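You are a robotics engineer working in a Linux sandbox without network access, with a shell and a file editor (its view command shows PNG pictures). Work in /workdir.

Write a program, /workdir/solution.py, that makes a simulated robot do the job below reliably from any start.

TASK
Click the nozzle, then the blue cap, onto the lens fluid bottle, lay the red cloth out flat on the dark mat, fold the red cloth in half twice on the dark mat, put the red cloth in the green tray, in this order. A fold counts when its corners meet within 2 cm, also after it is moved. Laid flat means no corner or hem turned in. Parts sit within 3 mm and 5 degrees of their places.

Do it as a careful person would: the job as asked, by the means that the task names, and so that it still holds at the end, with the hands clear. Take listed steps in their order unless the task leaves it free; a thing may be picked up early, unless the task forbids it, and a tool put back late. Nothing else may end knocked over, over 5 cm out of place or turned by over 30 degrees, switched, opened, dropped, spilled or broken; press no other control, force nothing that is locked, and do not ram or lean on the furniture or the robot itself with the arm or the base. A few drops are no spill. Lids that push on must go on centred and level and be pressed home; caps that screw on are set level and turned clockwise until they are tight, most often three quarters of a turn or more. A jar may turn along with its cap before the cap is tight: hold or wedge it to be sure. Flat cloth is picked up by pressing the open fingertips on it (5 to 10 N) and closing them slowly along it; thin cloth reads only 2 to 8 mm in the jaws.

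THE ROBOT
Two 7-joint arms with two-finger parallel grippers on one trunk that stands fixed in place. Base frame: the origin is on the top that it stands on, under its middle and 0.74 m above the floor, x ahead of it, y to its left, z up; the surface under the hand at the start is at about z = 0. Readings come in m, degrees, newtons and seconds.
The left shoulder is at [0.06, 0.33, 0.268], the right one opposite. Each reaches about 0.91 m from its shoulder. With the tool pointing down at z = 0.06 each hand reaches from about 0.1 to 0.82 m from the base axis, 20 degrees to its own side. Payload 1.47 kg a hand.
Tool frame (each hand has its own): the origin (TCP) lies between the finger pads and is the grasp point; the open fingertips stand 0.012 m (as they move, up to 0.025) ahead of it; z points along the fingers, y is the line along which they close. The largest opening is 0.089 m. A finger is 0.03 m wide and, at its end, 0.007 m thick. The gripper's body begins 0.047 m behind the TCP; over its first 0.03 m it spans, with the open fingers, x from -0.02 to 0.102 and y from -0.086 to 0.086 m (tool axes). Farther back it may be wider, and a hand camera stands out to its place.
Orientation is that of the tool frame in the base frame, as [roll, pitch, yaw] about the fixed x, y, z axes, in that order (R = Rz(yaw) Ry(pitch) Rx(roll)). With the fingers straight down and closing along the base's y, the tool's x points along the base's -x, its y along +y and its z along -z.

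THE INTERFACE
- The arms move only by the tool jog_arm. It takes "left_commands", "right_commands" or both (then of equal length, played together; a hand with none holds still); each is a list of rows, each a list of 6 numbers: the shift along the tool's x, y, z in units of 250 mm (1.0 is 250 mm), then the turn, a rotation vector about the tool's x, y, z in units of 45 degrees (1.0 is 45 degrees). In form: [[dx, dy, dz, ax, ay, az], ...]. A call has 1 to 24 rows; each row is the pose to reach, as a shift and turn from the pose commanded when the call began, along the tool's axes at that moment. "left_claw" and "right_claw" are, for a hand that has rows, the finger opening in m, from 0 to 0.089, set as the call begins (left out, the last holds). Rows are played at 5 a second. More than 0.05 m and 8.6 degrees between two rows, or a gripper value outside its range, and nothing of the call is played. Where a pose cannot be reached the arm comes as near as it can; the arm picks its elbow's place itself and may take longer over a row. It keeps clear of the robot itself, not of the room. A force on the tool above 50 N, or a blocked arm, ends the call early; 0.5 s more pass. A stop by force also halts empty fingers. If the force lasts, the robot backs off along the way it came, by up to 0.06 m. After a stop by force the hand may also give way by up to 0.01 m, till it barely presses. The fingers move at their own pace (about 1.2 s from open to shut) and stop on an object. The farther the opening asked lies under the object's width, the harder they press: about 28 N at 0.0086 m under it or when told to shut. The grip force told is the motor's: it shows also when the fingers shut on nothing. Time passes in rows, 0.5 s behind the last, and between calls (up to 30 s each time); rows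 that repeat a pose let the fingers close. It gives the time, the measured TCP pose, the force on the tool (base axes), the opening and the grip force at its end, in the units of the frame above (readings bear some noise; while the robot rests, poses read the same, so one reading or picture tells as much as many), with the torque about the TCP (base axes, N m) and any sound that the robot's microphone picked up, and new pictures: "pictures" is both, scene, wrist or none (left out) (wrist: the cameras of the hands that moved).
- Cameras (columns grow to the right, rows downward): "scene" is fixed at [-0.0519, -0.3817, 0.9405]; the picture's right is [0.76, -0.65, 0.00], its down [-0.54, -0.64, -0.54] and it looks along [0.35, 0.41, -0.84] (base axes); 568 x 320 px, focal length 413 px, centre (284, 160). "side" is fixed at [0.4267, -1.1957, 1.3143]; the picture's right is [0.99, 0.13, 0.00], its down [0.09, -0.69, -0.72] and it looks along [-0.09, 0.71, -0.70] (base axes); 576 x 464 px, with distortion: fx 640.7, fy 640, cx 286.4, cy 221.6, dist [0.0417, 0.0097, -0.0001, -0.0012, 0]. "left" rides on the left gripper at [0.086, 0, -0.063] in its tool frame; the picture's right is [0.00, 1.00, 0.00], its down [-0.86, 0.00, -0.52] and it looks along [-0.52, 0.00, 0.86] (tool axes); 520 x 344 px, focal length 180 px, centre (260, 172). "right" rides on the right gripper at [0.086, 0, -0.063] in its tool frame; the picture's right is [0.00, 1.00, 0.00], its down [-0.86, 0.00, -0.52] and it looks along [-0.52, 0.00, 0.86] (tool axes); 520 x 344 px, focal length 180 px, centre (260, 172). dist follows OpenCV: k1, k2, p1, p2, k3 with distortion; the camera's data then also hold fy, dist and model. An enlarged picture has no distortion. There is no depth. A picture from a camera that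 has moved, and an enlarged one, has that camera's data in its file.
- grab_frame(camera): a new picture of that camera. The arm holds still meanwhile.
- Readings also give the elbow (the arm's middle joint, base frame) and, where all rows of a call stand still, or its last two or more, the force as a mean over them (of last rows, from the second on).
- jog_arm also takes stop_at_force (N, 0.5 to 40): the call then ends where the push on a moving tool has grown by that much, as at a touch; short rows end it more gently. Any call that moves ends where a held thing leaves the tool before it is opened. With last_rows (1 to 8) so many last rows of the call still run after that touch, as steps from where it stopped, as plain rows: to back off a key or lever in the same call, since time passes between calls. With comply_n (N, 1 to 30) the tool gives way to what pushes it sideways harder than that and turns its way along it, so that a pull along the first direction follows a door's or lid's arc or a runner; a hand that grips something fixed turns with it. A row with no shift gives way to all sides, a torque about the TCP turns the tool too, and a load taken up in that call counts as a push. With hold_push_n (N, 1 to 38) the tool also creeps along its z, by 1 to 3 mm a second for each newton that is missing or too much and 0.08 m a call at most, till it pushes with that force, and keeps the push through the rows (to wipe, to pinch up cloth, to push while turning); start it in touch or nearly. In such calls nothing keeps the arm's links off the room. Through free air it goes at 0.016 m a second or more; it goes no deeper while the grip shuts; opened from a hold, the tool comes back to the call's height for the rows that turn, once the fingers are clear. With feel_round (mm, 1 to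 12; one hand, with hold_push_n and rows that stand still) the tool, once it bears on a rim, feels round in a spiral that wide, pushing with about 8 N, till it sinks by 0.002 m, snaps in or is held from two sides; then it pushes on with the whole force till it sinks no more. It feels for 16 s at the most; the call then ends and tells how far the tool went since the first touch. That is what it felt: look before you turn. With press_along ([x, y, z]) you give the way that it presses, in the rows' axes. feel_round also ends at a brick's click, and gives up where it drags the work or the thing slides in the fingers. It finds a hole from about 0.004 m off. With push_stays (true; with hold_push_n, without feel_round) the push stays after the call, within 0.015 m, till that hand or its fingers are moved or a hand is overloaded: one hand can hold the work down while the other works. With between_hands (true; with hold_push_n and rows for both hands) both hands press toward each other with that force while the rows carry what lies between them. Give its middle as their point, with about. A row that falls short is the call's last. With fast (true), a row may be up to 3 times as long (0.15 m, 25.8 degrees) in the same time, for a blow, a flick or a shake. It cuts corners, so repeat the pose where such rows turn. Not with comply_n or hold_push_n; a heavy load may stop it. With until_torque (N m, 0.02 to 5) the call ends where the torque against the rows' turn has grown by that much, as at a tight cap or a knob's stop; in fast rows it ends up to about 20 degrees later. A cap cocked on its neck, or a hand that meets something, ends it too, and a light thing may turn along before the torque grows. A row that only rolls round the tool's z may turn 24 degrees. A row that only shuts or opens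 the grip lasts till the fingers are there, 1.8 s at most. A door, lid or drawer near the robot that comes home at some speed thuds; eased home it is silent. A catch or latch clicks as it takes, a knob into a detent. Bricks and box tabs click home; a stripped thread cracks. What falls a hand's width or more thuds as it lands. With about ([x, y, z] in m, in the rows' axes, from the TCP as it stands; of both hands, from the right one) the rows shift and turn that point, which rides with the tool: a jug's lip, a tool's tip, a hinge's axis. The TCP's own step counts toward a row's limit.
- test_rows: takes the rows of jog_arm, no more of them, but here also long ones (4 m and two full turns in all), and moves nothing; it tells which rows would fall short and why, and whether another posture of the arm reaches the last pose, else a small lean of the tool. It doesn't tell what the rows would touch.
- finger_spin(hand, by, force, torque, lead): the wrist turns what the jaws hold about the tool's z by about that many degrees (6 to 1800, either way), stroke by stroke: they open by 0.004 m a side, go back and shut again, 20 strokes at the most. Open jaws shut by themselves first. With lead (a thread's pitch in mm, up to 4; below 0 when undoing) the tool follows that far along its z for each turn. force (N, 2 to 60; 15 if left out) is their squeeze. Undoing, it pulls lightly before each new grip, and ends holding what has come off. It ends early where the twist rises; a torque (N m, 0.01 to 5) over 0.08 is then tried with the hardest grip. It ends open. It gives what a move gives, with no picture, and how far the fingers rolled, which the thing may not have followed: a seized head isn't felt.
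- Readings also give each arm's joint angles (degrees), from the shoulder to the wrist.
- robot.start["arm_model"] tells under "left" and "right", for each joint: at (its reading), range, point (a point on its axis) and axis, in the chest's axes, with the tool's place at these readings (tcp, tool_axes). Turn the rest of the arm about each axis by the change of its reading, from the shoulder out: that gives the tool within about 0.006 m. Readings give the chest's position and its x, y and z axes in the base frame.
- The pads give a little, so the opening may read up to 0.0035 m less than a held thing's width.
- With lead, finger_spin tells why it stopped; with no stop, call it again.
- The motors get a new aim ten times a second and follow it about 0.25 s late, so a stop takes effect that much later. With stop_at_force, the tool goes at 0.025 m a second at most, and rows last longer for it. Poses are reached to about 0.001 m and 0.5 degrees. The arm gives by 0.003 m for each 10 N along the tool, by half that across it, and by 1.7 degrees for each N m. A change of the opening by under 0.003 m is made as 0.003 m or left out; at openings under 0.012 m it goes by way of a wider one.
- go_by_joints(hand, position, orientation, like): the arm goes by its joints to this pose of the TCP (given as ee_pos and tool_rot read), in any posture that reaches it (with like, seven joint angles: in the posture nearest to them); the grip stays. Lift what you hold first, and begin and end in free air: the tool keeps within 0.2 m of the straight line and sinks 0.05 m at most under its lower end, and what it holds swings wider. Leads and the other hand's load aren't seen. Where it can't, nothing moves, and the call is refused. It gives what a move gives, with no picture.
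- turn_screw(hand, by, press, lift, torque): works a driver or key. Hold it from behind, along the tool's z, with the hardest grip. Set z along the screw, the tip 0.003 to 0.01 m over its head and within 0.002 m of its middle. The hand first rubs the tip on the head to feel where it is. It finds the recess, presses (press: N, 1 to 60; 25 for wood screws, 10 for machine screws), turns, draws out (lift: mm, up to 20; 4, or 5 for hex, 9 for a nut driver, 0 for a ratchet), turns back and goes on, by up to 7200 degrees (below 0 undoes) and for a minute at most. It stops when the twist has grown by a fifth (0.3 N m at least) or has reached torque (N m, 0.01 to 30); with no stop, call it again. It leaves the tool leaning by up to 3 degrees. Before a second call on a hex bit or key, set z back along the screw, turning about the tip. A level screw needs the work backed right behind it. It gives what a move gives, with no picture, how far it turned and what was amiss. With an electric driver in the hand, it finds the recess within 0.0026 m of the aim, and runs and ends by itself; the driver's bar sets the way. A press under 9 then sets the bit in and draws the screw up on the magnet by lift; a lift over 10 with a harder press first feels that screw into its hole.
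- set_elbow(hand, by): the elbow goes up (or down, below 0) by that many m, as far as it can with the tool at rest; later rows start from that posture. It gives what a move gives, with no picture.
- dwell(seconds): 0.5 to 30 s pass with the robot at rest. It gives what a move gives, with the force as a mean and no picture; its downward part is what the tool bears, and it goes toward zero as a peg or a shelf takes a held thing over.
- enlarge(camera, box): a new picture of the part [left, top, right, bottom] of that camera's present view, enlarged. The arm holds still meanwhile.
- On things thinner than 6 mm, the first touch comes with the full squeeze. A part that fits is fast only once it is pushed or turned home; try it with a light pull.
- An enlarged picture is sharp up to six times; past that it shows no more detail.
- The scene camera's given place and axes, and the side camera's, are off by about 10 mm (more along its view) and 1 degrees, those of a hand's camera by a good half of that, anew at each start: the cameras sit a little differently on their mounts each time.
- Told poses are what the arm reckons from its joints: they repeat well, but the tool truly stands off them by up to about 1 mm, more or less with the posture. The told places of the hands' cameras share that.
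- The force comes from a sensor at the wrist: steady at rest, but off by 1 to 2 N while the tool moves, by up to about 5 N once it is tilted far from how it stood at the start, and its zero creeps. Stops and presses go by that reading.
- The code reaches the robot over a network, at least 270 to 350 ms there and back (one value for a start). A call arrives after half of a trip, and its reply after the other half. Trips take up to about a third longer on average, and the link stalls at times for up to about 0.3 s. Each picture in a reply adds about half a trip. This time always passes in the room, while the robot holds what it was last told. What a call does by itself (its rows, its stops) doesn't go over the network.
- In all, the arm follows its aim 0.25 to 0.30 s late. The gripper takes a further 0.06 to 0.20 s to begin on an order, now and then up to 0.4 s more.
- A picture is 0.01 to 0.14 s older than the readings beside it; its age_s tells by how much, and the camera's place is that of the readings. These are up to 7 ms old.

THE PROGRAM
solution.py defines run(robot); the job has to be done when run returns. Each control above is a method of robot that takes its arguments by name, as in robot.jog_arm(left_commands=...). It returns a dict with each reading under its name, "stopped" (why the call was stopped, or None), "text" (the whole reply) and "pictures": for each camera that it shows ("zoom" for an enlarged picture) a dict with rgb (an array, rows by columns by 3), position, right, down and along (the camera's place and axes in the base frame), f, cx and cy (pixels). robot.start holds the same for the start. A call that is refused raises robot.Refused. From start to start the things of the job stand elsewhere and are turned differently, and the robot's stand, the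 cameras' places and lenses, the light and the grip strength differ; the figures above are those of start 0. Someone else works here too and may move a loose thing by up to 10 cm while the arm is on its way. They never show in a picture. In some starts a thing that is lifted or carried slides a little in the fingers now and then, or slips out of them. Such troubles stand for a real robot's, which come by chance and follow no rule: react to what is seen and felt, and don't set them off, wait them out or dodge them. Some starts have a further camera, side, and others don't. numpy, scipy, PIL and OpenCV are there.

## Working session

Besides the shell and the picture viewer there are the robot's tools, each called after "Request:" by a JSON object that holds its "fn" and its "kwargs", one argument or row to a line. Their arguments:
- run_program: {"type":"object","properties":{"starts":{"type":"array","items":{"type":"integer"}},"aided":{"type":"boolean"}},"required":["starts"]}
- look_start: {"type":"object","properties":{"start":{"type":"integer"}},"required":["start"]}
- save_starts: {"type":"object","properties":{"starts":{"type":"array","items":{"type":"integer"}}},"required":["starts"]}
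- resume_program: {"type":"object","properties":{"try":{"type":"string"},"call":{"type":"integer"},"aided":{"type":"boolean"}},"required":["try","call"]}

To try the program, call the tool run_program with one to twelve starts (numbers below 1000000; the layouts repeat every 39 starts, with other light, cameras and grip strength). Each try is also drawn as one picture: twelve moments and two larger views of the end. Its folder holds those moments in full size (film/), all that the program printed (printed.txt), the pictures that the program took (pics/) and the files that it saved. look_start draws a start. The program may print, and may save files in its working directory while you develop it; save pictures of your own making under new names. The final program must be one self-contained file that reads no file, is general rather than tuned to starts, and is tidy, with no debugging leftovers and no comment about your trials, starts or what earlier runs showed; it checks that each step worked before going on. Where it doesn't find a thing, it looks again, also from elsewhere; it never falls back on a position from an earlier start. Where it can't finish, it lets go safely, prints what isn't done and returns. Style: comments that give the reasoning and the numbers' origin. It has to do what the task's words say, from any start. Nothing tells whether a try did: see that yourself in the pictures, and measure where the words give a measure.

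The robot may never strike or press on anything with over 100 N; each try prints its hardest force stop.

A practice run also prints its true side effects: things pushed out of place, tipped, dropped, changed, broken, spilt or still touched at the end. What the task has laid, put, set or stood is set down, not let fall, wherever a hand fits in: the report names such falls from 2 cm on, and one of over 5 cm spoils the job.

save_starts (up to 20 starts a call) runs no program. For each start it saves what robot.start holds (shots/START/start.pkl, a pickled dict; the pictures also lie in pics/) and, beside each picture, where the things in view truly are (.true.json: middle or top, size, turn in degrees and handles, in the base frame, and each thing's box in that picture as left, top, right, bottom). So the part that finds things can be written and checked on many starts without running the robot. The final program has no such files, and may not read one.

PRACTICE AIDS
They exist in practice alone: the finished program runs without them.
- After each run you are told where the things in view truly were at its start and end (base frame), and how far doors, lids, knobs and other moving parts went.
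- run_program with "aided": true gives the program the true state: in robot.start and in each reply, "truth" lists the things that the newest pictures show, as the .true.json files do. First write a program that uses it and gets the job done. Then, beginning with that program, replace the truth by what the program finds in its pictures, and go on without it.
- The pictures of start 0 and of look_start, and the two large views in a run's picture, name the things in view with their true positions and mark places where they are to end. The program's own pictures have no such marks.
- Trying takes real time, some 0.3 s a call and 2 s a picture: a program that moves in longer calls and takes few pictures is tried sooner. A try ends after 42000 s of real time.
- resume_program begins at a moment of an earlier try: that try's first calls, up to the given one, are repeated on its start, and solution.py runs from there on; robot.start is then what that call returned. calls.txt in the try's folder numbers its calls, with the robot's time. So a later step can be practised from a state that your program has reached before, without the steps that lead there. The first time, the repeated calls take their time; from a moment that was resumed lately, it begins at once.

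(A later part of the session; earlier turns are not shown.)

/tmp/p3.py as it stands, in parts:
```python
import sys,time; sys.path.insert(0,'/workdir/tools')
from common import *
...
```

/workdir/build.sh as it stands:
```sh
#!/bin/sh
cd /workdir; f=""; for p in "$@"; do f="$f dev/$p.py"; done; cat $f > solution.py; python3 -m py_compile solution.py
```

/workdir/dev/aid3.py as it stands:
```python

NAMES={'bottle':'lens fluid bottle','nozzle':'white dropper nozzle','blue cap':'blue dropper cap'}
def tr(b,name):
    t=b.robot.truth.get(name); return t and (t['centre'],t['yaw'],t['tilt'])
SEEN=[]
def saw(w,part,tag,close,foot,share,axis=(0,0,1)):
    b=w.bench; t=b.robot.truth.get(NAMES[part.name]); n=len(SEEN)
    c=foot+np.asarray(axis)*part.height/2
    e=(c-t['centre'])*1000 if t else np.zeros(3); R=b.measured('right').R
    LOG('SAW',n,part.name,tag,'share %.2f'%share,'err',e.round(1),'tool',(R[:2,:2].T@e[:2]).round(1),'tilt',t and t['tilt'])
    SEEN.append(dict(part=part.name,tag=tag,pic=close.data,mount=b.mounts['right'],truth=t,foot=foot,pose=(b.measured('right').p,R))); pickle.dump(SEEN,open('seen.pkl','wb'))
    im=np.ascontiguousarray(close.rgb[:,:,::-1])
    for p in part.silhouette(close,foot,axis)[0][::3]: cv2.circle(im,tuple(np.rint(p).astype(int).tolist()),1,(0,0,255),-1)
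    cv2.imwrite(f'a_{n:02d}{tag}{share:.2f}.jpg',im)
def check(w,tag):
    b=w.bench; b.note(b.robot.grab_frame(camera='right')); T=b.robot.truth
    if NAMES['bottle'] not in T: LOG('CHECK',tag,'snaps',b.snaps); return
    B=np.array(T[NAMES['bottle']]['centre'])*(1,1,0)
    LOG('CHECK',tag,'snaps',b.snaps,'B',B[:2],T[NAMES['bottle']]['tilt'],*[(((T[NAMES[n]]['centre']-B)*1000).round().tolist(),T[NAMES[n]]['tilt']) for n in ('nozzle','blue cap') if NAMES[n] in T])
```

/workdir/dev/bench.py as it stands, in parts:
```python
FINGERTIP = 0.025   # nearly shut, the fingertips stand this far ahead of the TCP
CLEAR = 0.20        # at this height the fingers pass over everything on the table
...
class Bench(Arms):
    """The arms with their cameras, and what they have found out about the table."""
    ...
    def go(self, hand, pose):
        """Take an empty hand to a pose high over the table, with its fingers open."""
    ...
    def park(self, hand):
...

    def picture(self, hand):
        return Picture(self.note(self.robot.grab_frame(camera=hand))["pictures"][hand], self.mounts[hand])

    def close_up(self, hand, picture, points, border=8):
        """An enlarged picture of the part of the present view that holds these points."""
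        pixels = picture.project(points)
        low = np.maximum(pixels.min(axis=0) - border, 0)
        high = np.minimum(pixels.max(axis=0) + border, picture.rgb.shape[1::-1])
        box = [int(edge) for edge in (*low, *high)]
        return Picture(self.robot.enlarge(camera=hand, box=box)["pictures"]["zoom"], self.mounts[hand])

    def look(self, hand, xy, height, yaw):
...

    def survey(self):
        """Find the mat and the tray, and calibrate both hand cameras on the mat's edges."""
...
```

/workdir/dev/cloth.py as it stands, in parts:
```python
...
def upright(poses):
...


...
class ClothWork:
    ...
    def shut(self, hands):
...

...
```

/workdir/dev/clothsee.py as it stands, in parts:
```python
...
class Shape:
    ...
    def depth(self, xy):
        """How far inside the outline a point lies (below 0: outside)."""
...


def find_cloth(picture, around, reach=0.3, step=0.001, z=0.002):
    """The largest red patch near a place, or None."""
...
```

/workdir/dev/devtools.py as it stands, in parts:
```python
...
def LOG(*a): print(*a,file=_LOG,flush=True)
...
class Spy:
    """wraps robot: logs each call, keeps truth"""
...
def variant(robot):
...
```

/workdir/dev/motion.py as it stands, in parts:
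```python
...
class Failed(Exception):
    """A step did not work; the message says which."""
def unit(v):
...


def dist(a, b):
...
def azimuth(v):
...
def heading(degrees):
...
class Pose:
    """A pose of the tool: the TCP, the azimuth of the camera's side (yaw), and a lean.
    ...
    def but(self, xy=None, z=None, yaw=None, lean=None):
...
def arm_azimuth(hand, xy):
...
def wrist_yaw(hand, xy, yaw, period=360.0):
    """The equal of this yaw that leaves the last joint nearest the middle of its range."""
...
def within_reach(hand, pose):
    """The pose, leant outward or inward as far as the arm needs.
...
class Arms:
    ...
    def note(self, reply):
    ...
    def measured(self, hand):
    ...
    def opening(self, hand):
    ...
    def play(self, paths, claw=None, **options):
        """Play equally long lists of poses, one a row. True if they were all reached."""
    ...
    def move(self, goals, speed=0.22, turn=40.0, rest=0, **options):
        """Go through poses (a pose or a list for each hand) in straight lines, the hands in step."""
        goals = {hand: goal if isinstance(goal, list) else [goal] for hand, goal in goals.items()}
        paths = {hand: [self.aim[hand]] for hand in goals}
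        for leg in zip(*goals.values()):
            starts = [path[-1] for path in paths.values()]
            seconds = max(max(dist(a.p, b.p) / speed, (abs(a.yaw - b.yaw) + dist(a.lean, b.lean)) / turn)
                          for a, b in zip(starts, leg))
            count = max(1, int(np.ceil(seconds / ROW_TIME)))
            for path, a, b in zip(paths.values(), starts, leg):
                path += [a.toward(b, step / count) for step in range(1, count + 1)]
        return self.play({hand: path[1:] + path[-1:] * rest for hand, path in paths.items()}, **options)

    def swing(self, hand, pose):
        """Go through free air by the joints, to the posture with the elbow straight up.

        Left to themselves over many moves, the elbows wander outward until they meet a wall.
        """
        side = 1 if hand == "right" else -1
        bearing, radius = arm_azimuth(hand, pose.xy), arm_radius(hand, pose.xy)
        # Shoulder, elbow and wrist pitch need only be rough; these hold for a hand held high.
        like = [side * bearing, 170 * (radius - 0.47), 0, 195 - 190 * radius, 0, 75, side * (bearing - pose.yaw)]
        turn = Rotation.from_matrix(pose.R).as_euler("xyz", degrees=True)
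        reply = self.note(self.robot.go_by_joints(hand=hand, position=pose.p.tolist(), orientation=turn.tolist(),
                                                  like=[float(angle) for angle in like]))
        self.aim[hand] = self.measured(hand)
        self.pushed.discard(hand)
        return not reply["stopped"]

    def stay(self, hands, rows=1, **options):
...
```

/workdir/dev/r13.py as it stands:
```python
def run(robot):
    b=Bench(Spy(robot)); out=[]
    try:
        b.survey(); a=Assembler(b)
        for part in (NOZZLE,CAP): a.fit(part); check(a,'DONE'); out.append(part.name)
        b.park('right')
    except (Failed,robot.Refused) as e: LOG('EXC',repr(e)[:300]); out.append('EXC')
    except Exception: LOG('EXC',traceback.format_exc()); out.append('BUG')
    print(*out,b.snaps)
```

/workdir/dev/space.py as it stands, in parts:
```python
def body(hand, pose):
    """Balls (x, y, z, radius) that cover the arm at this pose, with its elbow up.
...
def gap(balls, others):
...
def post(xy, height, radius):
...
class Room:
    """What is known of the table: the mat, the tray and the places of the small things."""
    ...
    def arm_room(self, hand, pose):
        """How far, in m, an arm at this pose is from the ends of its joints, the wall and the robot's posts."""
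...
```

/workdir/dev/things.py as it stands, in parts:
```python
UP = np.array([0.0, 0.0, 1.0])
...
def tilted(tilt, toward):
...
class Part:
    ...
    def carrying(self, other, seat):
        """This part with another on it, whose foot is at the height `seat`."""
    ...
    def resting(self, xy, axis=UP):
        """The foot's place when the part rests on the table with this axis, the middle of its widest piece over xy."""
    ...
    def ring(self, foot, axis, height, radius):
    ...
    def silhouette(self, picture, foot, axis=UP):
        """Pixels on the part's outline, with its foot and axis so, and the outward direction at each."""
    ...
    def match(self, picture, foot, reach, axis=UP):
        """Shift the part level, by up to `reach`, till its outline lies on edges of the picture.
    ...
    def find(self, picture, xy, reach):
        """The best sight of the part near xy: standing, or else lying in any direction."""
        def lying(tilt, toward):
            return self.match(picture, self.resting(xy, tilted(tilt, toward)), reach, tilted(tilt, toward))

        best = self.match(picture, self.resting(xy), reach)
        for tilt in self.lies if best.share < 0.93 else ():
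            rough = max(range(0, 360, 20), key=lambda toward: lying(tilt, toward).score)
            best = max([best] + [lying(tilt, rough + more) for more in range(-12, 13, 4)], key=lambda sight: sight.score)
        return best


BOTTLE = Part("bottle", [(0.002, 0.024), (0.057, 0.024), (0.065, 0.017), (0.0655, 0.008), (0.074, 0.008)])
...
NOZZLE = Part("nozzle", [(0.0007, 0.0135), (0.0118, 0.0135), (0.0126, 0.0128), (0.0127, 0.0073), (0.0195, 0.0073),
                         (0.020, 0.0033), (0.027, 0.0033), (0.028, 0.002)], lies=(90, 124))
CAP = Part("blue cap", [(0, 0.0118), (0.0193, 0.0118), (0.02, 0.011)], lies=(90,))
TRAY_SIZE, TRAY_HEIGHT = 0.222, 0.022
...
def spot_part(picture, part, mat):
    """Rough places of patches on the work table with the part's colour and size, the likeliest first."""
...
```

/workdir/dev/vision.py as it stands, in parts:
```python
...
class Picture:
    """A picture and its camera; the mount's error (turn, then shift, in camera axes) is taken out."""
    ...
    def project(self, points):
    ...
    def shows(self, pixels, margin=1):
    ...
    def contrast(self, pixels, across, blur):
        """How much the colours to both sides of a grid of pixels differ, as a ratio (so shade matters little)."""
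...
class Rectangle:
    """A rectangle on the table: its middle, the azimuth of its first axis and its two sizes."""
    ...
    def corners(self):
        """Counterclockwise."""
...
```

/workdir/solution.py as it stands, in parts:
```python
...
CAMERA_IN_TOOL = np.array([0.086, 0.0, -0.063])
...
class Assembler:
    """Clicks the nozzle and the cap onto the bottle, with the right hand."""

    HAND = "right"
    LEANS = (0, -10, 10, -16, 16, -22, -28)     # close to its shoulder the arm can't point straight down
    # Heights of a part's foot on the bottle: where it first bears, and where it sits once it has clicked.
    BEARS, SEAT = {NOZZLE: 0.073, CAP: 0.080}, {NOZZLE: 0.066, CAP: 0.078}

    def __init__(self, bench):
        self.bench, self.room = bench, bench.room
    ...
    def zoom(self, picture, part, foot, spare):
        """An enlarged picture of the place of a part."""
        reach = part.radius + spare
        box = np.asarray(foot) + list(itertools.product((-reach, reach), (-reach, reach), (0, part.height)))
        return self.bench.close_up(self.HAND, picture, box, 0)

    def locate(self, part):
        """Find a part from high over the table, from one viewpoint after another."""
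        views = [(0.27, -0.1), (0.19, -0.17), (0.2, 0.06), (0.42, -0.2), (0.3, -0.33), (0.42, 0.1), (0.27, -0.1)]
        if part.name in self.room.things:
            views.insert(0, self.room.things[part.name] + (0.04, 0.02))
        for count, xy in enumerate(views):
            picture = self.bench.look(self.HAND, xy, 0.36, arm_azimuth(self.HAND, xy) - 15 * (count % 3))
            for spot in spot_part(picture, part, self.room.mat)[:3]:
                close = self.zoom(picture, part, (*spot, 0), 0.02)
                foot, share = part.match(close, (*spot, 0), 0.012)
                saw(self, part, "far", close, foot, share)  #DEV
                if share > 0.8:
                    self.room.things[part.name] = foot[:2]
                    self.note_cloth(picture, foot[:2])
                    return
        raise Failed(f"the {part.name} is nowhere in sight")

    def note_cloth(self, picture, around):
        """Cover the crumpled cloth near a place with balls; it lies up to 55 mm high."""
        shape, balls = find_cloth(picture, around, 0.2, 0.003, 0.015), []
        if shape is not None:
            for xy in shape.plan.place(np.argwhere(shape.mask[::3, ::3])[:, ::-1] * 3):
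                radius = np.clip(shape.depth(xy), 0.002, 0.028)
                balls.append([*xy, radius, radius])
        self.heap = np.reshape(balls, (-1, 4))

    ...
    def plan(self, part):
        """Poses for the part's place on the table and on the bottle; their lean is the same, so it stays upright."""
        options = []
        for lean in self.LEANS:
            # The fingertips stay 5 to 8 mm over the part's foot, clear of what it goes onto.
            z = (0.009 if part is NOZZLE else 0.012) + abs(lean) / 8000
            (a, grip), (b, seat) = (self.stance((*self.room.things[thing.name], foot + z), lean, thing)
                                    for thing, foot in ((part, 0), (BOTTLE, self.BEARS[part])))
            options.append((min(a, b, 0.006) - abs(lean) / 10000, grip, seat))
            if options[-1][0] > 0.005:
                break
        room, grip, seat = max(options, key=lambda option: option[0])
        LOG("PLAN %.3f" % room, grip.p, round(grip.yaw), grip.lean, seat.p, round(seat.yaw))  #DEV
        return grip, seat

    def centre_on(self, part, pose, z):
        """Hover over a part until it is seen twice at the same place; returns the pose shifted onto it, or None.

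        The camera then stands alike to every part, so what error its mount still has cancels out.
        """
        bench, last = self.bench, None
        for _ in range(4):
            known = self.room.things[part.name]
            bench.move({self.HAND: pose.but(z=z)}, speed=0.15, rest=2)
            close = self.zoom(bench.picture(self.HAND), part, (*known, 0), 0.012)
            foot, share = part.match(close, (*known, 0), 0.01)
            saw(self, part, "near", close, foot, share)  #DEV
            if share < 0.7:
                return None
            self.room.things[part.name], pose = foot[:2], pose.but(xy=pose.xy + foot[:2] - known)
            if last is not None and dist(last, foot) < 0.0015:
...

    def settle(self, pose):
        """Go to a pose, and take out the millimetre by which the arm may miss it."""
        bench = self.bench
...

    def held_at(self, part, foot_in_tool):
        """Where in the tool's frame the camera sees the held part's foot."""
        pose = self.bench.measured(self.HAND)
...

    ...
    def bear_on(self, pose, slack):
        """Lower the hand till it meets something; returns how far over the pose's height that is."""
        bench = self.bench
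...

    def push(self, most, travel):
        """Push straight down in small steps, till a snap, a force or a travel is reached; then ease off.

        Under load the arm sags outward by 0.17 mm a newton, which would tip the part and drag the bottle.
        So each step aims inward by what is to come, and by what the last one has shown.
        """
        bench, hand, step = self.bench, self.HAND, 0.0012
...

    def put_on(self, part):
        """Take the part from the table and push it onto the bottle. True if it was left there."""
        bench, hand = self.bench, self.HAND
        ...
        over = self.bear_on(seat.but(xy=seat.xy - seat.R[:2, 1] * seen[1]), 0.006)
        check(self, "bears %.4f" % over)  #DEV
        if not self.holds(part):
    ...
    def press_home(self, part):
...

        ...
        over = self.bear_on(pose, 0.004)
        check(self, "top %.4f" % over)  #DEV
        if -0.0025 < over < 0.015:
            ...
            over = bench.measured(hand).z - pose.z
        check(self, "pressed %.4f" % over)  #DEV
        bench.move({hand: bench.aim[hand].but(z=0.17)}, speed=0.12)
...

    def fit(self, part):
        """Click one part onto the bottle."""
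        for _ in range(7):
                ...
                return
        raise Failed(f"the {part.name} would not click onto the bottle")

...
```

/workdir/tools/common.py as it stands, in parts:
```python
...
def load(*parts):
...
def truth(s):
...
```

```bash
cd /workdir && cat > dev/assemble.py <<'E'


def leaning(point, yaw, lean, in_tool=(0, 0, 0.021)):
    """The pose, its fingers leant toward the camera's side, that brings a point of the tool to `point`.

    The usual point lies between the pads, 4 mm behind the fingertips.
    """
    pose = Pose(point, point[2], yaw, heading(yaw) * lean)
    p = pose.p - pose.R @ in_tool
    return pose.but(xy=p, z=p[2])


class Assembler:
    """Clicks the nozzle and the cap onto the bottle, with the right hand."""

    HAND = "right"
    LEANS = (0, -10, 10, -16, 16, -22, -28)     # close to its shoulder the arm can't point straight down
    FLATTEST = 68                               # leant further, the wrist would meet the table
    JAWS = 0.045                                # leaves 9 mm to each side of a part
    # Heights of a part's foot on the bottle: where it first bears, and where it sits once it has clicked.
    BEARS, SEAT = {NOZZLE: 0.073, CAP: 0.080}, {NOZZLE: 0.066, CAP: 0.078}

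    def __init__(self, bench):
        self.bench, self.room = bench, bench.room
        self.bottle, self.loose = BOTTLE, [NOZZLE, CAP]
        self.axes = {part.name: UP for part in (BOTTLE, NOZZLE, CAP)}
        self.heap = np.zeros((0, 4))

    def zoom(self, picture, part, foot, spare):
        """An enlarged picture of the place of a part."""
        reach = part.radius + spare
        box = np.asarray(foot) + list(itertools.product((-reach, reach), (-reach, reach), (0, part.height)))
        return self.bench.close_up(self.HAND, picture, box, 0)

    def recognise(self, part, picture, xy):
        """Look closely for a part near xy; if it is there, note its place and its axis."""
        if not picture.shows(picture.project((*xy, 0)), 10):
            return False
        close = self.zoom(picture, part, (*xy, 0), 0.018)
        sight = part.find(close, xy, 0.012)
        saw(self, part, "find", close, sight)  #DEV
        if sight.share < 0.68:
            return False
        axis, waist = sight.axis, sight.foot + part.rim / 2 * sight.axis
        if part is CAP:
            # Its outline is the same either way round; only an end that faces the camera tells.
            facing = axis @ unit(close.position - waist)
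            if abs(facing) > 0.35:
                axis = axis * np.sign(facing) * (-1 if part.is_open(close, waist, axis * np.sign(facing)) else 1)
            elif axis @ self.axes[part.name] < 0:
                axis = -axis
        self.room.things[part.name], self.axes[part.name] = waist[:2], axis
        return True

    def locate(self, part):
        """Find a part from high over the table, from one viewpoint after another."""
        last = [self.room.things[part.name]] if part.name in self.room.things else []
        views = [xy + (0.04, 0.02) for xy in last] + [(0.27, -0.1), (0.19, -0.17), (0.2, 0.06), (0.42, -0.2),
                                                      (0.3, -0.33), (0.42, 0.1), (0.35, 0.25), (0.27, -0.1)]
        for count, xy in enumerate(views):
            picture = self.bench.look(self.HAND, xy, 0.36, arm_azimuth(self.HAND, xy) - 15 * (count % 3))
            for spot in ([] if count else last) + spot_part(picture, part, self.room.mat)[:3]:
                if self.recognise(part, picture, spot):
                    return self.note_cloth(picture, spot)
        raise Failed(f"the {part.name} is nowhere in sight")

    def note_cloth(self, picture, around):
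        """Cover the crumpled cloth near a place with balls; it lies up to 55 mm high."""
        shape, balls = find_cloth(picture, around, 0.2, 0.003, 0.015), []
        if shape is not None:
            for xy in shape.plan.place(np.argwhere(shape.mask[::3, ::3])[:, ::-1] * 3):
                radius = np.clip(shape.depth(xy), 0.002, 0.028)
                balls.append([*xy, radius, radius])
        self.heap = np.reshape(balls, (-1, 4))

    def clearance(self, pose, spared):
        """The least room that the arm has at this pose and over it, with all but one part in its way."""
        tray = self.room.tray.corners()
        rim = np.linspace(tray, np.roll(tray, 1, axis=0), 12).reshape(-1, 2)
        things = [np.c_[rim, np.full((len(rim), 2), TRAY_HEIGHT / 2)], self.heap]
        for part in [self.bottle, *self.loose]:
            if part is not spared:
                things.append(post(self.room.things[part.name], part.height, part.radius))
        pads = np.array(list(itertools.product((-0.008, 0.008), np.array([-1, 1]) * (self.JAWS / 2 + 0.005), (0.016, 0.0, -0.02))))
        fingers = np.c_[pose.p + pads @ pose.R.T, 0.008 + 0.2 * (0.016 - pads[:, 2])]
        return min(self.room.arm_room(self.HAND, pose), self.room.arm_room(self.HAND, pose.but(z=0.16)),
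                   gap(np.vstack([fingers, body(self.HAND, pose)[1:]]), np.vstack(things)))

    def stance(self, point, lean, spared, turns=range(-150, 151, 10), **how):
        """(room, pose) for the turn of the wrist that leaves the most room at a point."""
        poses = [leaning(point, arm_azimuth(self.HAND, point) + turn, lean, **how) for turn in turns]
        rooms = [min(self.clearance(pose, spared), 0.02) - abs(turn) / 20000 for pose, turn in zip(poses, turns)]
        return max(rooms), poses[int(np.argmax(rooms))]

    def plan(self, part):
        """Poses for the part's place on the table and on the bottle; their lean is the same, so it stays upright."""
        options = []
        for lean in self.LEANS:
            # The fingertips stay 5 to 8 mm over the part's foot, clear of what it goes onto.
            z = (0.009 if part is NOZZLE else 0.012) + abs(lean) / 8000
            (a, grip), (b, seat) = (self.stance((*self.room.things[thing.name], foot + z), lean, thing)
                                    for thing, foot in ((part, 0), (self.bottle, self.BEARS[part])))
            options.append((min(a, b, 0.006) - abs(lean) / 10000, grip, seat))
            if options[-1][0] > 0.005:
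                break
        room, grip, seat = max(options, key=lambda option: option[0])
        LOG("PLAN %.3f" % room, grip.p, round(grip.yaw), grip.lean, seat.p, round(seat.yaw))  #DEV
        return grip, seat

    def centre_on(self, part, pose, z):
        """Hover over a part until it is seen twice at the same place; returns the pose shifted onto it, or None.

        The camera then stands alike to every part, so what error its mount still has cancels out.
        """
        axis = self.axes[part.name]
        for count in range(4):
            known = self.room.things[part.name]
            self.bench.move({self.HAND: pose.but(z=z)}, speed=0.15, rest=2)
            if not self.recognise(part, self.bench.picture(self.HAND), known) or self.axes[part.name] @ axis < 0.96:
                return None
            shift = self.room.things[part.name] - known
            pose = pose.but(xy=pose.xy + shift)
            if count and np.linalg.norm(shift) < 0.0015:
                return pose
        return None

    def settle(self, pose):
        """Go to a pose, and take out the millimetre by which the arm may miss it."""
        bench = self.bench
        if bench.move({self.HAND: pose}, speed=0.1, rest=2, stop_at_force=8):
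            bench.shift([self.HAND], pose.xy - bench.measured(self.HAND).xy, rest=1)
            return True
        return False

    def holds(self, part):
        return abs(self.bench.opening(self.HAND) - 2 * part.radius + 0.001) < 0.004

    def let_go(self):
        self.bench.stay([self.HAND], claw=self.JAWS)
        self.bench.move({self.HAND: self.bench.aim[self.HAND].but(z=0.17)}, speed=0.12)

    def grasp(self, part, grip):
        """Close the jaws on a part on the table; returns the pose in which that was done, or None."""
        self.bench.go(self.HAND, grip.but(z=CLEAR))
        self.bench.stay([self.HAND], claw=self.JAWS)
        grip = self.centre_on(part, grip, 0.13)
        if grip is not None and self.settle(grip):
            self.bench.stay([self.HAND], claw=0.0)
            if self.holds(part):
                return grip
        return self.let_go()

    def put_down(self, pose):
        """Carry what is held over to this pose, lower it till it touches, and let go."""
        bench = self.bench
        bench.move({self.HAND: [bench.aim[self.HAND].but(z=0.16), pose.but(z=0.16)]}, speed=0.15)
        if bench.move({self.HAND: pose.but(z=pose.z + 0.012)}, stop_at_force=6):
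            bench.move({self.HAND: pose.but(z=pose.z - 0.01)}, speed=0.008, stop_at_force=3)
        self.let_go()

    def stand_up(self, part):
        """Take a fallen part across its axis, tip it toward upright, and set it down on the empty mat.

        The hand can tip it by some 95 degrees, and within 35 of upright it drops onto its foot. So a cap
        that is upside down is first laid on its side, and a part in a tight place is only moved.
        """
        xy, axis = self.room.things[part.name], self.axes[part.name]
        tilt = np.degrees(np.arccos(axis[2]))
        needed, options = 90 if tilt > 170 else tilt, []
        for way in range(0, 360, 30) if tilt > 170 else (0, 180):
            for lean in range(-25, 26, 5):
                # The lower corner of the fingertips comes to 2 mm over the table.
                z = 0.002 + 0.0035 + (0.011 + 0.008 * (lean < 0)) * np.sin(np.radians(abs(lean)))
                grip = leaning((*xy, max(z, 0.009)), wrist_yaw(self.HAND, xy, azimuth(axis) + way), lean, (-0.004, 0, 0.0215))
                turn = min(needed, self.FLATTEST - lean)
                turn = turn if needed - turn < 35 and (way == 0 or tilt > 170) else 0
                options.append((min(self.clearance(grip, part), 0.002) + turn / 20000, grip, lean + turn, turn))
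        room, grip, lean, turn = max(options, key=lambda option: option[0])
        # Leant this far, the hand has to point across the arm's way, or the wrist would sink to the table.
        places = self.room.mat.middle + list(itertools.product((-0.12, -0.06, 0, 0.06), (-0.15, -0.08, 0)))
        spare, down = max((self.stance((*place, 0.012), lean, part, (-110, -90, -70, 70, 90, 110)) for place in places),
                          key=lambda option: option[0])
        LOG("STAND", round(tilt), room, grip.p, round(grip.yaw), lean, turn, spare, down.p, round(down.yaw))  #DEV
        if self.grasp(part, grip) is None:
            return
        over = down.but(z=0.16, lean=(0, 0))
        self.bench.move({self.HAND: [grip.but(z=0.16), within_reach(self.HAND, over)]}, speed=0.15)
        if self.holds(part):
            self.put_down(down)
            self.room.things[part.name] = (down.p + down.R @ (0, 0, 0.021))[:2]
            self.axes[part.name] = down.R @ grip.R.T @ axis
        check(self, "stood")  #DEV
        self.bench.move({self.HAND: within_reach(self.HAND, self.bench.aim[self.HAND].but(z=CLEAR, lean=(0, 0)))})

    def held_at(self, part, foot_in_tool, depths=(0,)):
        """Where in the tool's frame the camera sees the held part's foot."""
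        pose = self.bench.measured(self.HAND)
        expected = pose.p + pose.R @ foot_in_tool
        close = self.zoom(self.bench.picture(self.HAND), part, expected, 0.008)
        ray = unit(expected - close.position)
        sight = max((part.match(close, expected + ray * depth, 0.008) for depth in depths), key=lambda sight: sight.score)
        saw(self, part, "held", close, sight)  #DEV
        return pose.R.T @ (sight.foot - pose.p)

    def bear_on(self, pose, slack):
        """Lower the hand till it meets something; returns how far over the pose's height that is."""
        bench = self.bench
        if self.settle(pose.but(z=pose.z + 0.02)):
            aim = bench.aim[self.HAND]
            bench.move({self.HAND: aim.but(z=pose.z - slack)}, speed=0.012, stop_at_force=3)
            bench.aim[self.HAND] = aim.but(z=bench.aim[self.HAND].z)
        return bench.aim[self.HAND].z - pose.z

    def push(self, most, travel):
        """Push straight down in small steps, till a snap, a force or a travel is reached; then ease off.

        Under load the arm sags outward by 0.17 mm a newton, which would tip the part and drag the bottle.
        So each step aims inward by what is to come, and by what the last one has shown.
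        """
        bench, hand, step = self.bench, self.HAND, 0.0012
        first, aim, snaps = bench.measured(hand), bench.aim[hand], bench.snaps
        unloaded, zero = aim, bench.force(hand)
        for _ in range(24):
            now, force = bench.measured(hand), bench.force(hand) - zero
            if bench.snaps > snaps or force[2] > most or now.z < first.z - travel:
                break
            # Sideways the arm gives by 0.15 mm a newton.
            sag = now.xy - 0.00015 * force[:2] - first.xy
            aim = aim.but(xy=aim.xy - sag - heading(arm_azimuth(hand, aim.xy)) * 0.5 * step, z=aim.z - step)
            if not bench.play({hand: [aim]}):
                break
        bench.play({hand: [unloaded.but(z=bench.measured(hand).z + 0.0003)] * 2})

    def put_on(self, part, grip, seat):
        """Take the part from the table and push it onto the bottle. True if it was left there."""
        grip = self.grasp(part, grip)
        if grip is None:
            return False
        # The jaws have centred the part between them, so where it is seen sideways is the camera's error.
        # That near, its error in depth shows too.
        seen = self.held_at(part, grip.R.T @ ((*self.room.things[part.name], 0) - grip.p), np.arange(-2, 3) * 0.003)
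        high = seat.z + 0.05
        self.bench.move({self.HAND: [grip.but(z=high), seat.but(z=high)]}, speed=0.15)
        drop(self, part)  #DEV
        seat = self.centre_on(self.bottle, seat, high) if self.holds(part) else None
        if seat is not None and dist(self.held_at(part, seen), seen) < 0.0015:
            over = self.bear_on(seat.but(xy=seat.xy - seat.R[:2, 1] * seen[1]), 0.006)
            check(self, "bears %.4f" % over)  #DEV
            if self.holds(part) and -0.005 < over < 0.008:
                # Beyond some 25 N the part slides in the pads.
                self.push(22, over + 0.009)
                check(self, "pushed")  #DEV
                self.let_go()
                return True
        if self.holds(part):
            self.put_down(grip)
        else:
            self.let_go()
        return False

    def press_home(self, part):
        """Press on the part from above, harder than any click needs. Returns how far over its seat it then is.

        On the nozzle the fingertips stand to both sides of the spout's step; on the cap they are shut.
        """
        bench, hand = self.bench, self.HAND
        top = self.SEAT[part] + part.profile[2, 0]
        for lean in self.LEANS:
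            # A leaning hand presses with the lower corner of its fingertips.
            room, pose = self.stance((*self.room.things["bottle"], top), lean, self.bottle,
                                     in_tool=(-0.013 * np.sign(lean), 0, FINGERTIP))
            if room > 0.002:
                break
        bench.move({hand: pose.but(z=0.17)}, speed=0.15, claw=self.JAWS)
        pose = self.centre_on(self.bottle.carrying(part, self.SEAT[part]), pose, 0.17)
        if pose is None:
            return None
        bench.stay([hand], claw=0.0205 if part is NOZZLE else 0.0)
        over = self.bear_on(pose, 0.004)
        check(self, "top %.4f" % over)  #DEV
        if -0.0025 < over < 0.015:
            self.push(39, over + 0.003)
            over = bench.measured(hand).z - pose.z
        check(self, "pressed %.4f" % over)  #DEV
        bench.move({hand: bench.aim[hand].but(z=0.17)}, speed=0.12)
        return over

    def secure(self, part, grip, seat):
        """Press the part till it has clicked and sits at its height; one that has jammed is taken off again."""
        over = None
        for _ in range(3):
            over = self.press_home(part)
            if over is None:
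                self.locate(self.bottle)
            elif over < -0.0025 or (over < 0.0025 and self.bench.snaps > self.snaps):
                break
        if over is not None and over > 0.0025:
            place = self.room.things["bottle"] - seat.R[:2, 2] * 0.021
            self.bench.move({self.HAND: seat.but(xy=place, z=0.17)}, speed=0.15, claw=self.JAWS)
            if self.settle(seat.but(xy=place)):
                self.bench.stay([self.HAND], claw=0.0)
            self.put_down(grip) if self.holds(part) else self.let_go()
        return over is not None and abs(over) < 0.0025

    def fit(self, part):
        """Click one part onto the bottle."""
        for _ in range(12):
            for thing in (self.bottle, *self.loose[::-1]):
                self.locate(thing)
            if self.axes[part.name][2] < 0.9:
                self.stand_up(part)
                continue
            self.snaps = self.bench.snaps
            poses = self.plan(part)
            if self.put_on(part, *poses) and self.secure(part, *poses):
                self.bottle = self.bottle.carrying(part, self.SEAT[part])
                self.loose.remove(part)
                del self.room.things[part.name]
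                return
        raise Failed(f"the {part.name} would not click onto the bottle")
E
python3 - <<'E'
p='/workdir/dev/things.py'; s=open(p).read()
s=s.replace('''        best = self.match(picture, self.resting(xy), reach)
        for tilt in self.lies if best.share < 0.93 else ():
            rough = max(range(0, 360, 20), key=lambda toward: lying(tilt, toward).score)
            best = max([best] + [lying(tilt, rough + more) for more in range(-12, 13, 4)], key=lambda sight: sight.score)
        return best
''','''        sights = [self.match(picture, self.resting(xy), reach)]
        for tilt in self.lies if sights[0].share < 0.93 else ():
            rough = max(range(0, 360, 20), key=lambda toward: lying(tilt, toward).score)
            sights += [lying(tilt, rough + more) for more in range(-12, 13, 4)]
        # Of so many ways to lie, one may fit a little better by chance.
        return max(sights, key=lambda sight: sight.score + 0.03 * (sight is sights[0]))

    def is_open(self, picture, waist, axis):
        """Whether the edge of a bore shows in the end that this axis points to."""
        shares = []
        for radius in np.arange(0.006, 0.0096, 0.0005):
            inner, outer = (picture.project(self.ring(waist, axis, self.height / 2, radius + more)) for more in (-0.0005, 0.0005))
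            shares.append(np.mean(picture.contrast((inner + outer)[None] / 2, (outer - inner) / 2, 1) > 0.12))
        LOG("OPEN", np.array(shares))  #DEV
        return max(shares) > 0.5
''')
open(p,'w').write(s)
p='/workdir/dev/bench.py'; s=open(p).read()
s=s.replace('''    def picture(self, hand):
        return Picture(self.note(self.robot.grab_frame(camera=hand))["pictures"][hand], self.mounts[hand])
''','''    def picture(self, hand):
        """A new picture. The camera's told place strays from the told tool by a millimetre, so it is worked out anew."""
        data = self.note(self.robot.grab_frame(camera=hand))["pictures"][hand]
        pose = self.measured(hand)
        return Picture({**data, "position": pose.p + pose.R @ CAMERA_IN_TOOL}, self.mounts[hand])
''')
s=s.replace('''        return Picture(self.robot.enlarge(camera=hand, box=box)["pictures"]["zoom"], self.mounts[hand])
''','''        data = self.robot.enlarge(camera=hand, box=box)["pictures"]["zoom"]
        return Picture({**data, "position": picture.data["position"]}, self.mounts[hand])
''')
open(p,'w').write(s)
p='/workdir/dev/motion.py'; s=open(p).read()
s=s.replace('''        return self.play({hand: path[1:] + path[-1:] * rest for hand, path in paths.items()}, **options)
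''','''        done = self.play({hand: path[1:] + path[-1:] * rest for hand, path in paths.items()}, **options)
        if not done and "left the tool" in self.reading["text"] and all(len(goal) == 1 for goal in goals.values()):
            # The robot also says so when fingers merely come off a thing; the grips are checked afterwards.
            return self.move(goals, speed, turn, rest, **options)
        return done
''')
open(p,'w').write(s)
open('/workdir/dev/aid3.py','w').write('''
NAMES={'bottle':'lens fluid bottle','nozzle':'white dropper nozzle','blue cap':'blue dropper cap'}
def tr(b,name):
    t=b.robot.truth.get(name); return t and (t['centre'],t['yaw'],t['tilt'])
SEEN=[]; DROPS={}
def saw(w,part,tag,close,sight):
    b=w.bench; t=b.robot.truth.get(NAMES[part.name]); n=len(SEEN); foot,share,axis=sight.foot,sight.share,sight.axis
    c=foot+axis*(0.037 if part.name=='bottle' else part.height/2)
    e=(c-t['centre'])*1000 if t else np.zeros(3); R=b.measured('right').R
    LOG('SAW',n,part.name,tag,'z%.2f'%close.position[2],'share %.2f %.2f'%(share,sight.score),'err',e.round(1),'axis',round(np.degrees(np.arccos(axis[2]))),round(azimuth(axis)),'true',t and t['tilt'])
    SEEN.append(dict(part=part.name,tag=tag,pic=close.data,mount=b.mounts['right'],truth=t,foot=foot,axis=axis,pose=(b.measured('right').p,R)))
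    if DROPS or n<0: pickle.dump(SEEN,open('seen.pkl','wb'))
    im=np.ascontiguousarray(close.rgb[:,:,::-1])
    for p in part.silhouette(close,foot,axis)[0][::3]: cv2.circle(im,tuple(np.rint(p).astype(int).tolist()),1,(0,0,255),-1)
    cv2.imwrite(f'a_{n:03d}{tag}{share:.2f}.jpg',im)
def check(w,tag):
    b=w.bench; T=b.robot.truth
    if not T: LOG('CHECK',tag,'snaps',b.snaps); return
    b.note(b.robot.grab_frame(camera='right'))
    B=np.array(T[NAMES['bottle']]['centre'])*(1,1,0)
    LOG('CHECK',tag,'snaps',b.snaps,'B',B[:2],T[NAMES['bottle']]['tilt'],*[(((T[NAMES[n]]['centre']-B)*1000).round().tolist(),T[NAMES[n]]['tilt']) for n in ('nozzle','blue cap') if NAMES[n] in T])
def drop(w,part):
    """test only: let the part fall on the way"""
    if not DROPS.get(part.name): return
    DROPS[part.name]-=1; b=w.bench; rs=np.random.RandomState(variant(b.robot)+DROPS[part.name]+len(part.name)); a=b.aim['right']
    B=b.room.things['bottle']; xy=B+unit(np.array([.27,.03])-B)*.1
    b.move({'right':within_reach('right',a.but(xy=xy,z=.14,lean=heading(a.yaw)*rs.uniform(25,50)))}); b.stay(['right'],claw=.045); LOG('DROPPED')
''')
open('/workdir/dev/r13.py','w').write('''def run(robot):
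    b=Bench(Spy(robot)); out=[]; DROPS.update({'nozzle':1,'blue cap':1})
    try:
        b.survey(); a=Assembler(b)
        for part in (NOZZLE,CAP): a.fit(part); check(a,'DONE'); out.append(part.name)
        b.park('right')
    except (Failed,robot.Refused) as e: LOG('EXC',repr(e)[:300]); out.append('EXC')
    except Exception: LOG('EXC',traceback.format_exc()); out.append('BUG')
    print(*out,b.snaps)
''')
E
cat > /tmp/q8.py <<'E'
import sys,time; sys.path.insert(0,'/workdir/tools')
from common import *
g=load('motion','vision','space','things'); g['LOG']=lambda *a:OP.append(a[1].max()); globals().update(g); OP=[]
np.set_printoptions(precision=2,suppress=True,linewidth=200)
PP={p.name:p for p in (BOTTLE,NOZZLE,CAP)}
D=pickle.load(open('/tmp/D.pkl','rb')); n=0
for d in D:
    if d['tag']=='held' or d['part']=='bottle': continue
    p,R=d['pose']; P=Picture({**d['pic'],'position':p+R@CAMERA_IN_TOOL},d['mount']); part=PP[d['part']]
    s=part.find(P,np.array(d['truth']['centre'][:2])+(.003,.002),.012); n+=1
    if s.axis[2]<1 or s.share<.85: print(d['s'],d['i'],d['part'],s)
    if part is CAP: part.is_open(P,s.foot+UP*part.rim/2,UP)
print(n,np.sort(OP)[-10:])
E
python3 /tmp/q8.py; cat /tmp/p3.py | head -30; cat dev/clothsee.py
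```

```text
7 13 nozzle Sight(score=np.float32(0.62643826), share=np.float64(0.8461538461538461), foot=array([ 0.22, -0.11,  0.  ]), axis=array([0., 0., 1.]))
207 [0. 0. 0. 0. 0. 0. 0. 0. 0. 0.]
import sys,time; sys.path.insert(0,'/workdir/tools')
from common import *
g=load('motion','vision','space','clothsee','things','bench','assemble'); globals().update(g); g['LOG']=lambda *a:print('  ',*a,end=' ')
for s in range(39):
    T=truth(s); class_=type('B',(),{})(); r=class_.room=Room(); r.mat=Rectangle(T['dark mat']['top'][:2],0,(0.44,0.49)); r.tray=Rectangle(T['green tray']['centre'][:2],T['green tray']['yaw'],(.222,.222))
    for k,n in {'bottle':'lens fluid bottle','nozzle':'white dropper nozzle','blue cap':'blue dropper cap'}.items(): r.things[k]=np.array(T[n]['centre'][:2])
    a=Assembler(class_); t=time.time(); print(s,end=''); g['LOG']=lambda *a:print(' ',a[0],a[2],np.linalg.norm(a[3]).round(),a[5],end=' |')
    a.plan(NOZZLE); a.loose=[CAP]; a.plan(CAP); print(round(time.time()-t,1))

SIDE = 0.29     # the cloth is a square of this side


class Tip:
    """A point where the cloth's outline turns outward sharply."""

    def __init__(self, shape, index):
        line, count = shape.line, len(shape.line)
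        self.index = index
        fits = []
        for way in (1, -1):
            arm = line[(index + way * np.arange(3, 15)) % count]
            middle = arm.mean(axis=0)
            axis = np.linalg.svd(arm - middle)[2][0]
            fits.append((middle, axis * np.sign(axis @ (arm[-1] - arm[0]))))
        (p, a), (q, b) = fits
        self.arms = (a, b)
        self.angle = float(np.degrees(np.arccos(np.clip(a @ b, -1, 1))))
        self.inward = unit(a + b + 0.01 * left_of(a - b))
        self.xy = line[index]
        apex = p + a * np.linalg.lstsq(np.c_[a, -b], q - p, rcond=None)[0][0]
        if dist(apex, self.xy) < 0.005:
            self.xy = apex
        # The odds of a true corner lying flat fall with the sheen and with the angle's distance from
        # a right one (a logistic fit on tips whose kind was known).
        odds = np.exp(-2.7 - min(abs(self.angle - 88), 40) / 19) / (self.sheen(shape) + 0.005)
        self.chance = odds / (1 + odds)

    def sheen(self, shape):
        """How pale the rim is near the tip: a fold shines where it turns down, a hem doesn't."""
        near = (self.index + np.arange(-14, 15)) % len(shape.line)
        inward = np.array([unit(left_of(shape.line[(k + 2) % len(shape.line)] - shape.line[k - 2])) for k in near])
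        # Cuts across the outline, from 4 mm outside to 10 mm inside.
        rgb = shape.plan.sample(shape.line[near, None] + np.linspace(-0.004, 0.01, 15)[:, None] * inward[:, None]) + 1
        pale = rgb[..., 1:].mean(axis=-1)
        rim = pale[:, 3:10].max(axis=1) - np.maximum(pale[:, 0], pale[:, -3:].mean(axis=1))
        body = (pale / rgb[..., 0])[:, 7:]
        return np.maximum(rim, 0).mean() / np.median(rgb[:, -4:, 0]) + np.clip(body - np.percentile(body, 20), 0, 1).mean()


class Shape:
    """The cloth as one picture shows it from above."""

    def __init__(self, plan, mask):
        self.plan, self.mask = plan, mask
        self.area = mask.sum() * plan.step ** 2
        self.middle = plan.place(np.argwhere(mask).mean(axis=0)[::-1])
        raw = ndimage.gaussian_filter1d(plan.place(outline(mask)), 1.2, axis=0, mode="wrap")
        if cv2.contourArea(raw.astype(np.float32), oriented=True) < 0:
            raw = raw[::-1]
        raw = np.vstack([raw, raw[:1]])
        run = np.r_[0, np.cumsum(np.linalg.norm(np.diff(raw, axis=0), axis=1))]
        # The outline runs counterclockwise with a point every 2 mm.
        self.line = np.stack([np.interp(np.arange(0, run[-1], 0.002), run, raw[:, k]) for k in (0, 1)], axis=1)
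        ahead, behind = np.roll(self.line, -7, axis=0) - self.line, self.line - np.roll(self.line, 7, axis=0)
        turn = np.degrees(np.arctan2(behind[:, 0] * ahead[:, 1] - behind[:, 1] * ahead[:, 0],
                                     np.sum(behind * ahead, axis=1)))
        peaks = (turn > 35) & (turn == ndimage.maximum_filter1d(turn, 15, mode="wrap"))
        self.tips = [Tip(self, index) for index in np.flatnonzero(peaks)]
        self.whole = not (cv2.dilate(mask.astype(np.uint8), disc(4)) & ~plan.seen).any()
        self.corners = self.fit_corners()
        self.sides = np.linalg.norm(np.roll(self.corners, -1, axis=0) - self.corners, axis=1)
        self.missing = np.array([-self.depth(corner) for corner in self.corners])

    def fit_corners(self):
        """Counterclockwise corners of the four straight lines that follow the outline best."""
        box = Rectangle.around(self.line).corners()
        corners = box
        for _ in range(2):
            along = np.roll(corners, -1, axis=0) - corners
            length = np.maximum(np.linalg.norm(along, axis=1), 1e-6)
            offset = self.line[:, None] - corners
            share = np.sum(offset * along, axis=2) / length ** 2
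            away = np.abs(offset[..., 0] * along[:, 1] - offset[..., 1] * along[:, 0]) / length
            fits = []
            for side in range(4):
                points = self.line[(away.argmin(axis=1) == side) & (np.abs(share[:, side] - 0.5) < 0.4)]
                if len(points) < 10:
                    return box
                fits.append(cv2.fitLine((points * 1000).astype(np.float32), cv2.DIST_HUBER, 1.0, 0.01, 0.01)[:, 0])
            corners = np.array([(a[2:] + a[:2] * np.linalg.lstsq(np.c_[a[:2], -b[:2]], b[2:] - a[2:], rcond=None)[0][0])
                                for a, b in zip(np.roll(fits, 1, axis=0), fits)], float) / 1000
            if np.abs(corners - box).max() > 0.05:
                return box
        return corners

    def lane(self, side, share):
        """The ends of a line right across the cloth, from the opposite side to a place along this one."""
        a, b, c, d = np.roll(self.corners, -side, axis=0)
        return d + (c - d) * share, a + (b - a) * share

    def span(self, start, end):
        """How far from `start` toward `end` the cloth begins and ends, in a band 4 mm wide."""
        way, offsets = unit(end - start), self.line - start
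        runs = (offsets @ way)[np.abs(offsets @ left_of(way)) < 0.002]
        return (runs.min(), runs.max()) if len(runs) else (0.0, 0.0)

    def roughness(self, start, end):
        """How much the cloth's shading varies along a line; ridges and loose hems raise it."""
        light = np.log(self.plan.sample(np.linspace(start, end, 30)[None])[0, :, 0] + 5)
        return float(np.abs(np.diff(ndimage.gaussian_filter1d(light, 1))).sum())

    def depth(self, xy):
        """How far inside the outline a point lies (below 0: outside)."""
        return cv2.pointPolygonTest((self.line * 1000).astype(np.float32), tuple(np.asarray(xy) * 1000.0), True) / 1000


def find_cloth(picture, around, reach=0.3, step=0.001, z=0.002):
    """The largest red patch near a place, or None."""
    plan = Plan(picture, np.asarray(around) - reach, np.asarray(around) + reach, step, z)
    rgb = cv2.GaussianBlur(plan.rgb, (0, 0), 0.7)
    red = redness(rgb) * plan.seen
    core = next(blobs(cv2.morphologyEx((red > 0.2).astype(np.uint8), cv2.MORPH_OPEN, disc(2))), None)
    if core is None or core.sum() * step ** 2 < 0.004:
        return None
    mask = red > 0.5 * np.median(red[core])
    # Where the cloth slopes away from the camera it shines pale pink, while the table is yellowish.
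    r, g, b = np.moveaxis(rgb, -1, 0)
    pink = (r - g - np.abs(g - b) > 0.06 * r) & (g > 1.2 * np.median(g[core])) & plan.seen
    mask |= pink & (ndimage.distance_transform_edt(~mask) * step < 0.008)
    mask = cv2.morphologyEx(mask.astype(np.uint8), cv2.MORPH_CLOSE, disc(2))
    return Shape(plan, ndimage.binary_fill_holes(next(m for m in blobs(mask) if (m & core).any())))
```

```bash
cd /workdir && python3 - <<'E'
p='/workdir/dev/aid3.py'; s=open(p).read().replace("    if DROPS or n<0: pickle.dump(SEEN,open('seen.pkl','wb'))\n",""); open(p,'w').write(s)
p='/workdir/dev/r13.py'; s=open(p).read().replace("    print(*out,b.snaps)","    print(*out,b.snaps); pickle.dump(SEEN,open('seen.pkl','wb'))"); open(p,'w').write(s)
E
cat > /tmp/p4.py <<'E'
import sys,time; sys.path.insert(0,'/workdir/tools')
from common import *
g=load('motion','vision','space','clothsee','things','bench','assemble'); globals().update(g)
np.set_printoptions(precision=2,suppress=True,linewidth=200); rs=np.random.RandomState(0)
for s in range(0,39,2):
    T=truth(s); B=type('B',(),{})(); r=B.room=Room(); r.mat=Rectangle(T['dark mat']['top'][:2],0,(0.44,0.49)); r.tray=Rectangle(T['green tray']['centre'][:2],T['green tray']['yaw'],(.222,.222))
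    for k,n in {'bottle':'lens fluid bottle','nozzle':'white dropper nozzle','blue cap':'blue dropper cap'}.items(): r.things[k]=np.array(T[n]['centre'][:2])
    a=Assembler(B); a.grasp=lambda *x:None; t=time.time(); print(s,end='')
    g['LOG']=lambda _,tilt,room,p,yaw,lean,turn,spare,dp,dy:print(' %d room %.3f lean %d turn %d | %.3f %s %d ;'%(tilt,room,lean-turn,turn,spare,dp[:2],dy),end='')
    for part,tilt in ((NOZZLE,124),(CAP,180 if s%4 else 90)):
        r.things[part.name]=(r.things[part.name]+r.things['bottle'])/2+rs.randn(2)*.02; a.axes[part.name]=tilted(tilt,rs.uniform(0,360)); a.stand_up(part)
    print(round(time.time()-t,1))
E
python3 /tmp/p4.py && ./build.sh motion vision space clothsee things bench assemble devtools aid3 r13
```

```text
0 124 room -0.009 lean -25 turn 93 | 0.017 [0.27 0.08] -9 ; 90 room 0.004 lean -10 turn 78 | 0.017 [0.27 0.08] -9 ;0.1
2 124 room 0.002 lean 25 turn 0 | 0.017 [ 0.28 -0.02] -16 ; 180 room 0.006 lean -15 turn 83 | 0.017 [0.27 0.13] -6 ;0.2
4 124 room 0.002 lean 25 turn 0 | 0.017 [0.28 0.03] -12 ; 90 room 0.002 lean 15 turn 0 | 0.017 [0.28 0.03] -12 ;0.1
6 124 room 0.006 lean -25 turn 93 | 0.017 [ 0.3  -0.02] 126 ; 180 room 0.006 lean -25 turn 90 | 0.017 [ 0.3  -0.02] 126 ;0.2
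8 124 room -0.014 lean -25 turn 0 | 0.017 [0.29 0.03] -12 ; 90 room 0.006 lean -20 turn 88 | 0.017 [0.27 0.1 ] -8 ;0.1
10 124 room 0.002 lean 5 turn 0 | 0.017 [0.23 0.08] -3 ; 180 room 0.006 lean -25 turn 90 | 0.017 [0.25 0.07] 137 ;0.2
12 124 room 0.002 lean -10 turn 0 | 0.017 [0.24 0.08] -3 ; 90 room 0.006 lean -20 turn 88 | 0.017 [0.22 0.15] 0 ;0.1
14 124 room 0.007 lean -25 turn 93 | 0.017 [0.27 0.1 ] -8 ; 180 room 0.006 lean -25 turn 90 | 0.017 [0.27 0.1 ] -8 ;0.2
16 124 room 0.002 lean 10 turn 0 | 0.017 [0.28 0.08] -9 ; 90 room 0.006 lean -5 turn 73 | 0.017 [0.27 0.15] -5 ;0.1
18 124 room 0.002 lean 15 turn 0 | 0.017 [0.28 0.03] -12 ; 180 room 0.006 lean -25 turn 90 | 0.017 [0.27 0.1 ] -8 ;0.2
20 124 room 0.007 lean -25 turn 93 | 0.017 [0.22 0.15] 0 ; 90 room 0.006 lean -25 turn 90 | 0.017 [0.22 0.15] 0 ;0.1
22 124 room 0.003 lean -25 turn 93 | 0.017 [0.27 0.08] -9 ; 180 room 0.006 lean -25 turn 90 | 0.017 [0.27 0.08] -9 ;0.2
24 124 room -0.004 lean -25 turn 0 | 0.017 [0.24 0.08] -3 ; 90 room 0.002 lean -5 turn 0 | 0.017 [0.24 0.08] -3 ;0.1
26 124 room 0.002 lean -10 turn 0 | 0.017 [0.29 0.03] -12 ; 180 room 0.006 lean -25 turn 90 | 0.017 [0.27 0.1 ] -8 ;0.2
28 124 room -0.008 lean -20 turn 0 | 0.017 [0.24 0.08] -3 ; 90 room -0.002 lean -25 turn 0 | 0.017 [0.24 0.08] -3 ;0.1
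30 124 room 0.002 lean -25 turn 0 | 0.017 [ 0.28 -0.01] 124 ; 180 room 0.006 lean -25 turn 90 | 0.017 [0.27 0.13] -6 ;0.2
32 124 room 0.002 lean -15 turn 0 | 0.017 [0.29 0.03] -12 ; 90 room 0.002 lean -25 turn 0 | 0.017 [0.29 0.03] -12 ;0.1
34 124 room 0.002 lean 0 turn 0 | 0.017 [0.23 0.08] -3 ; 180 room 0.006 lean -25 turn 90 | 0.017 [0.22 0.15] 0 ;0.2
36 124 room 0.007 lean -25 turn 93 | 0.017 [0.27 0.1 ] -8 ; 90 room -0.003 lean -25 turn 0 | 0.017 [0.29 0.03] -12 ;0.1
38 124 room 0.002 lean -25 turn 0 | 0.017 [0.29 0.08] -9 ; 180 room 0.006 lean -25 turn 90 | 0.017 [0.27 0.08] -9 ;0.2
```

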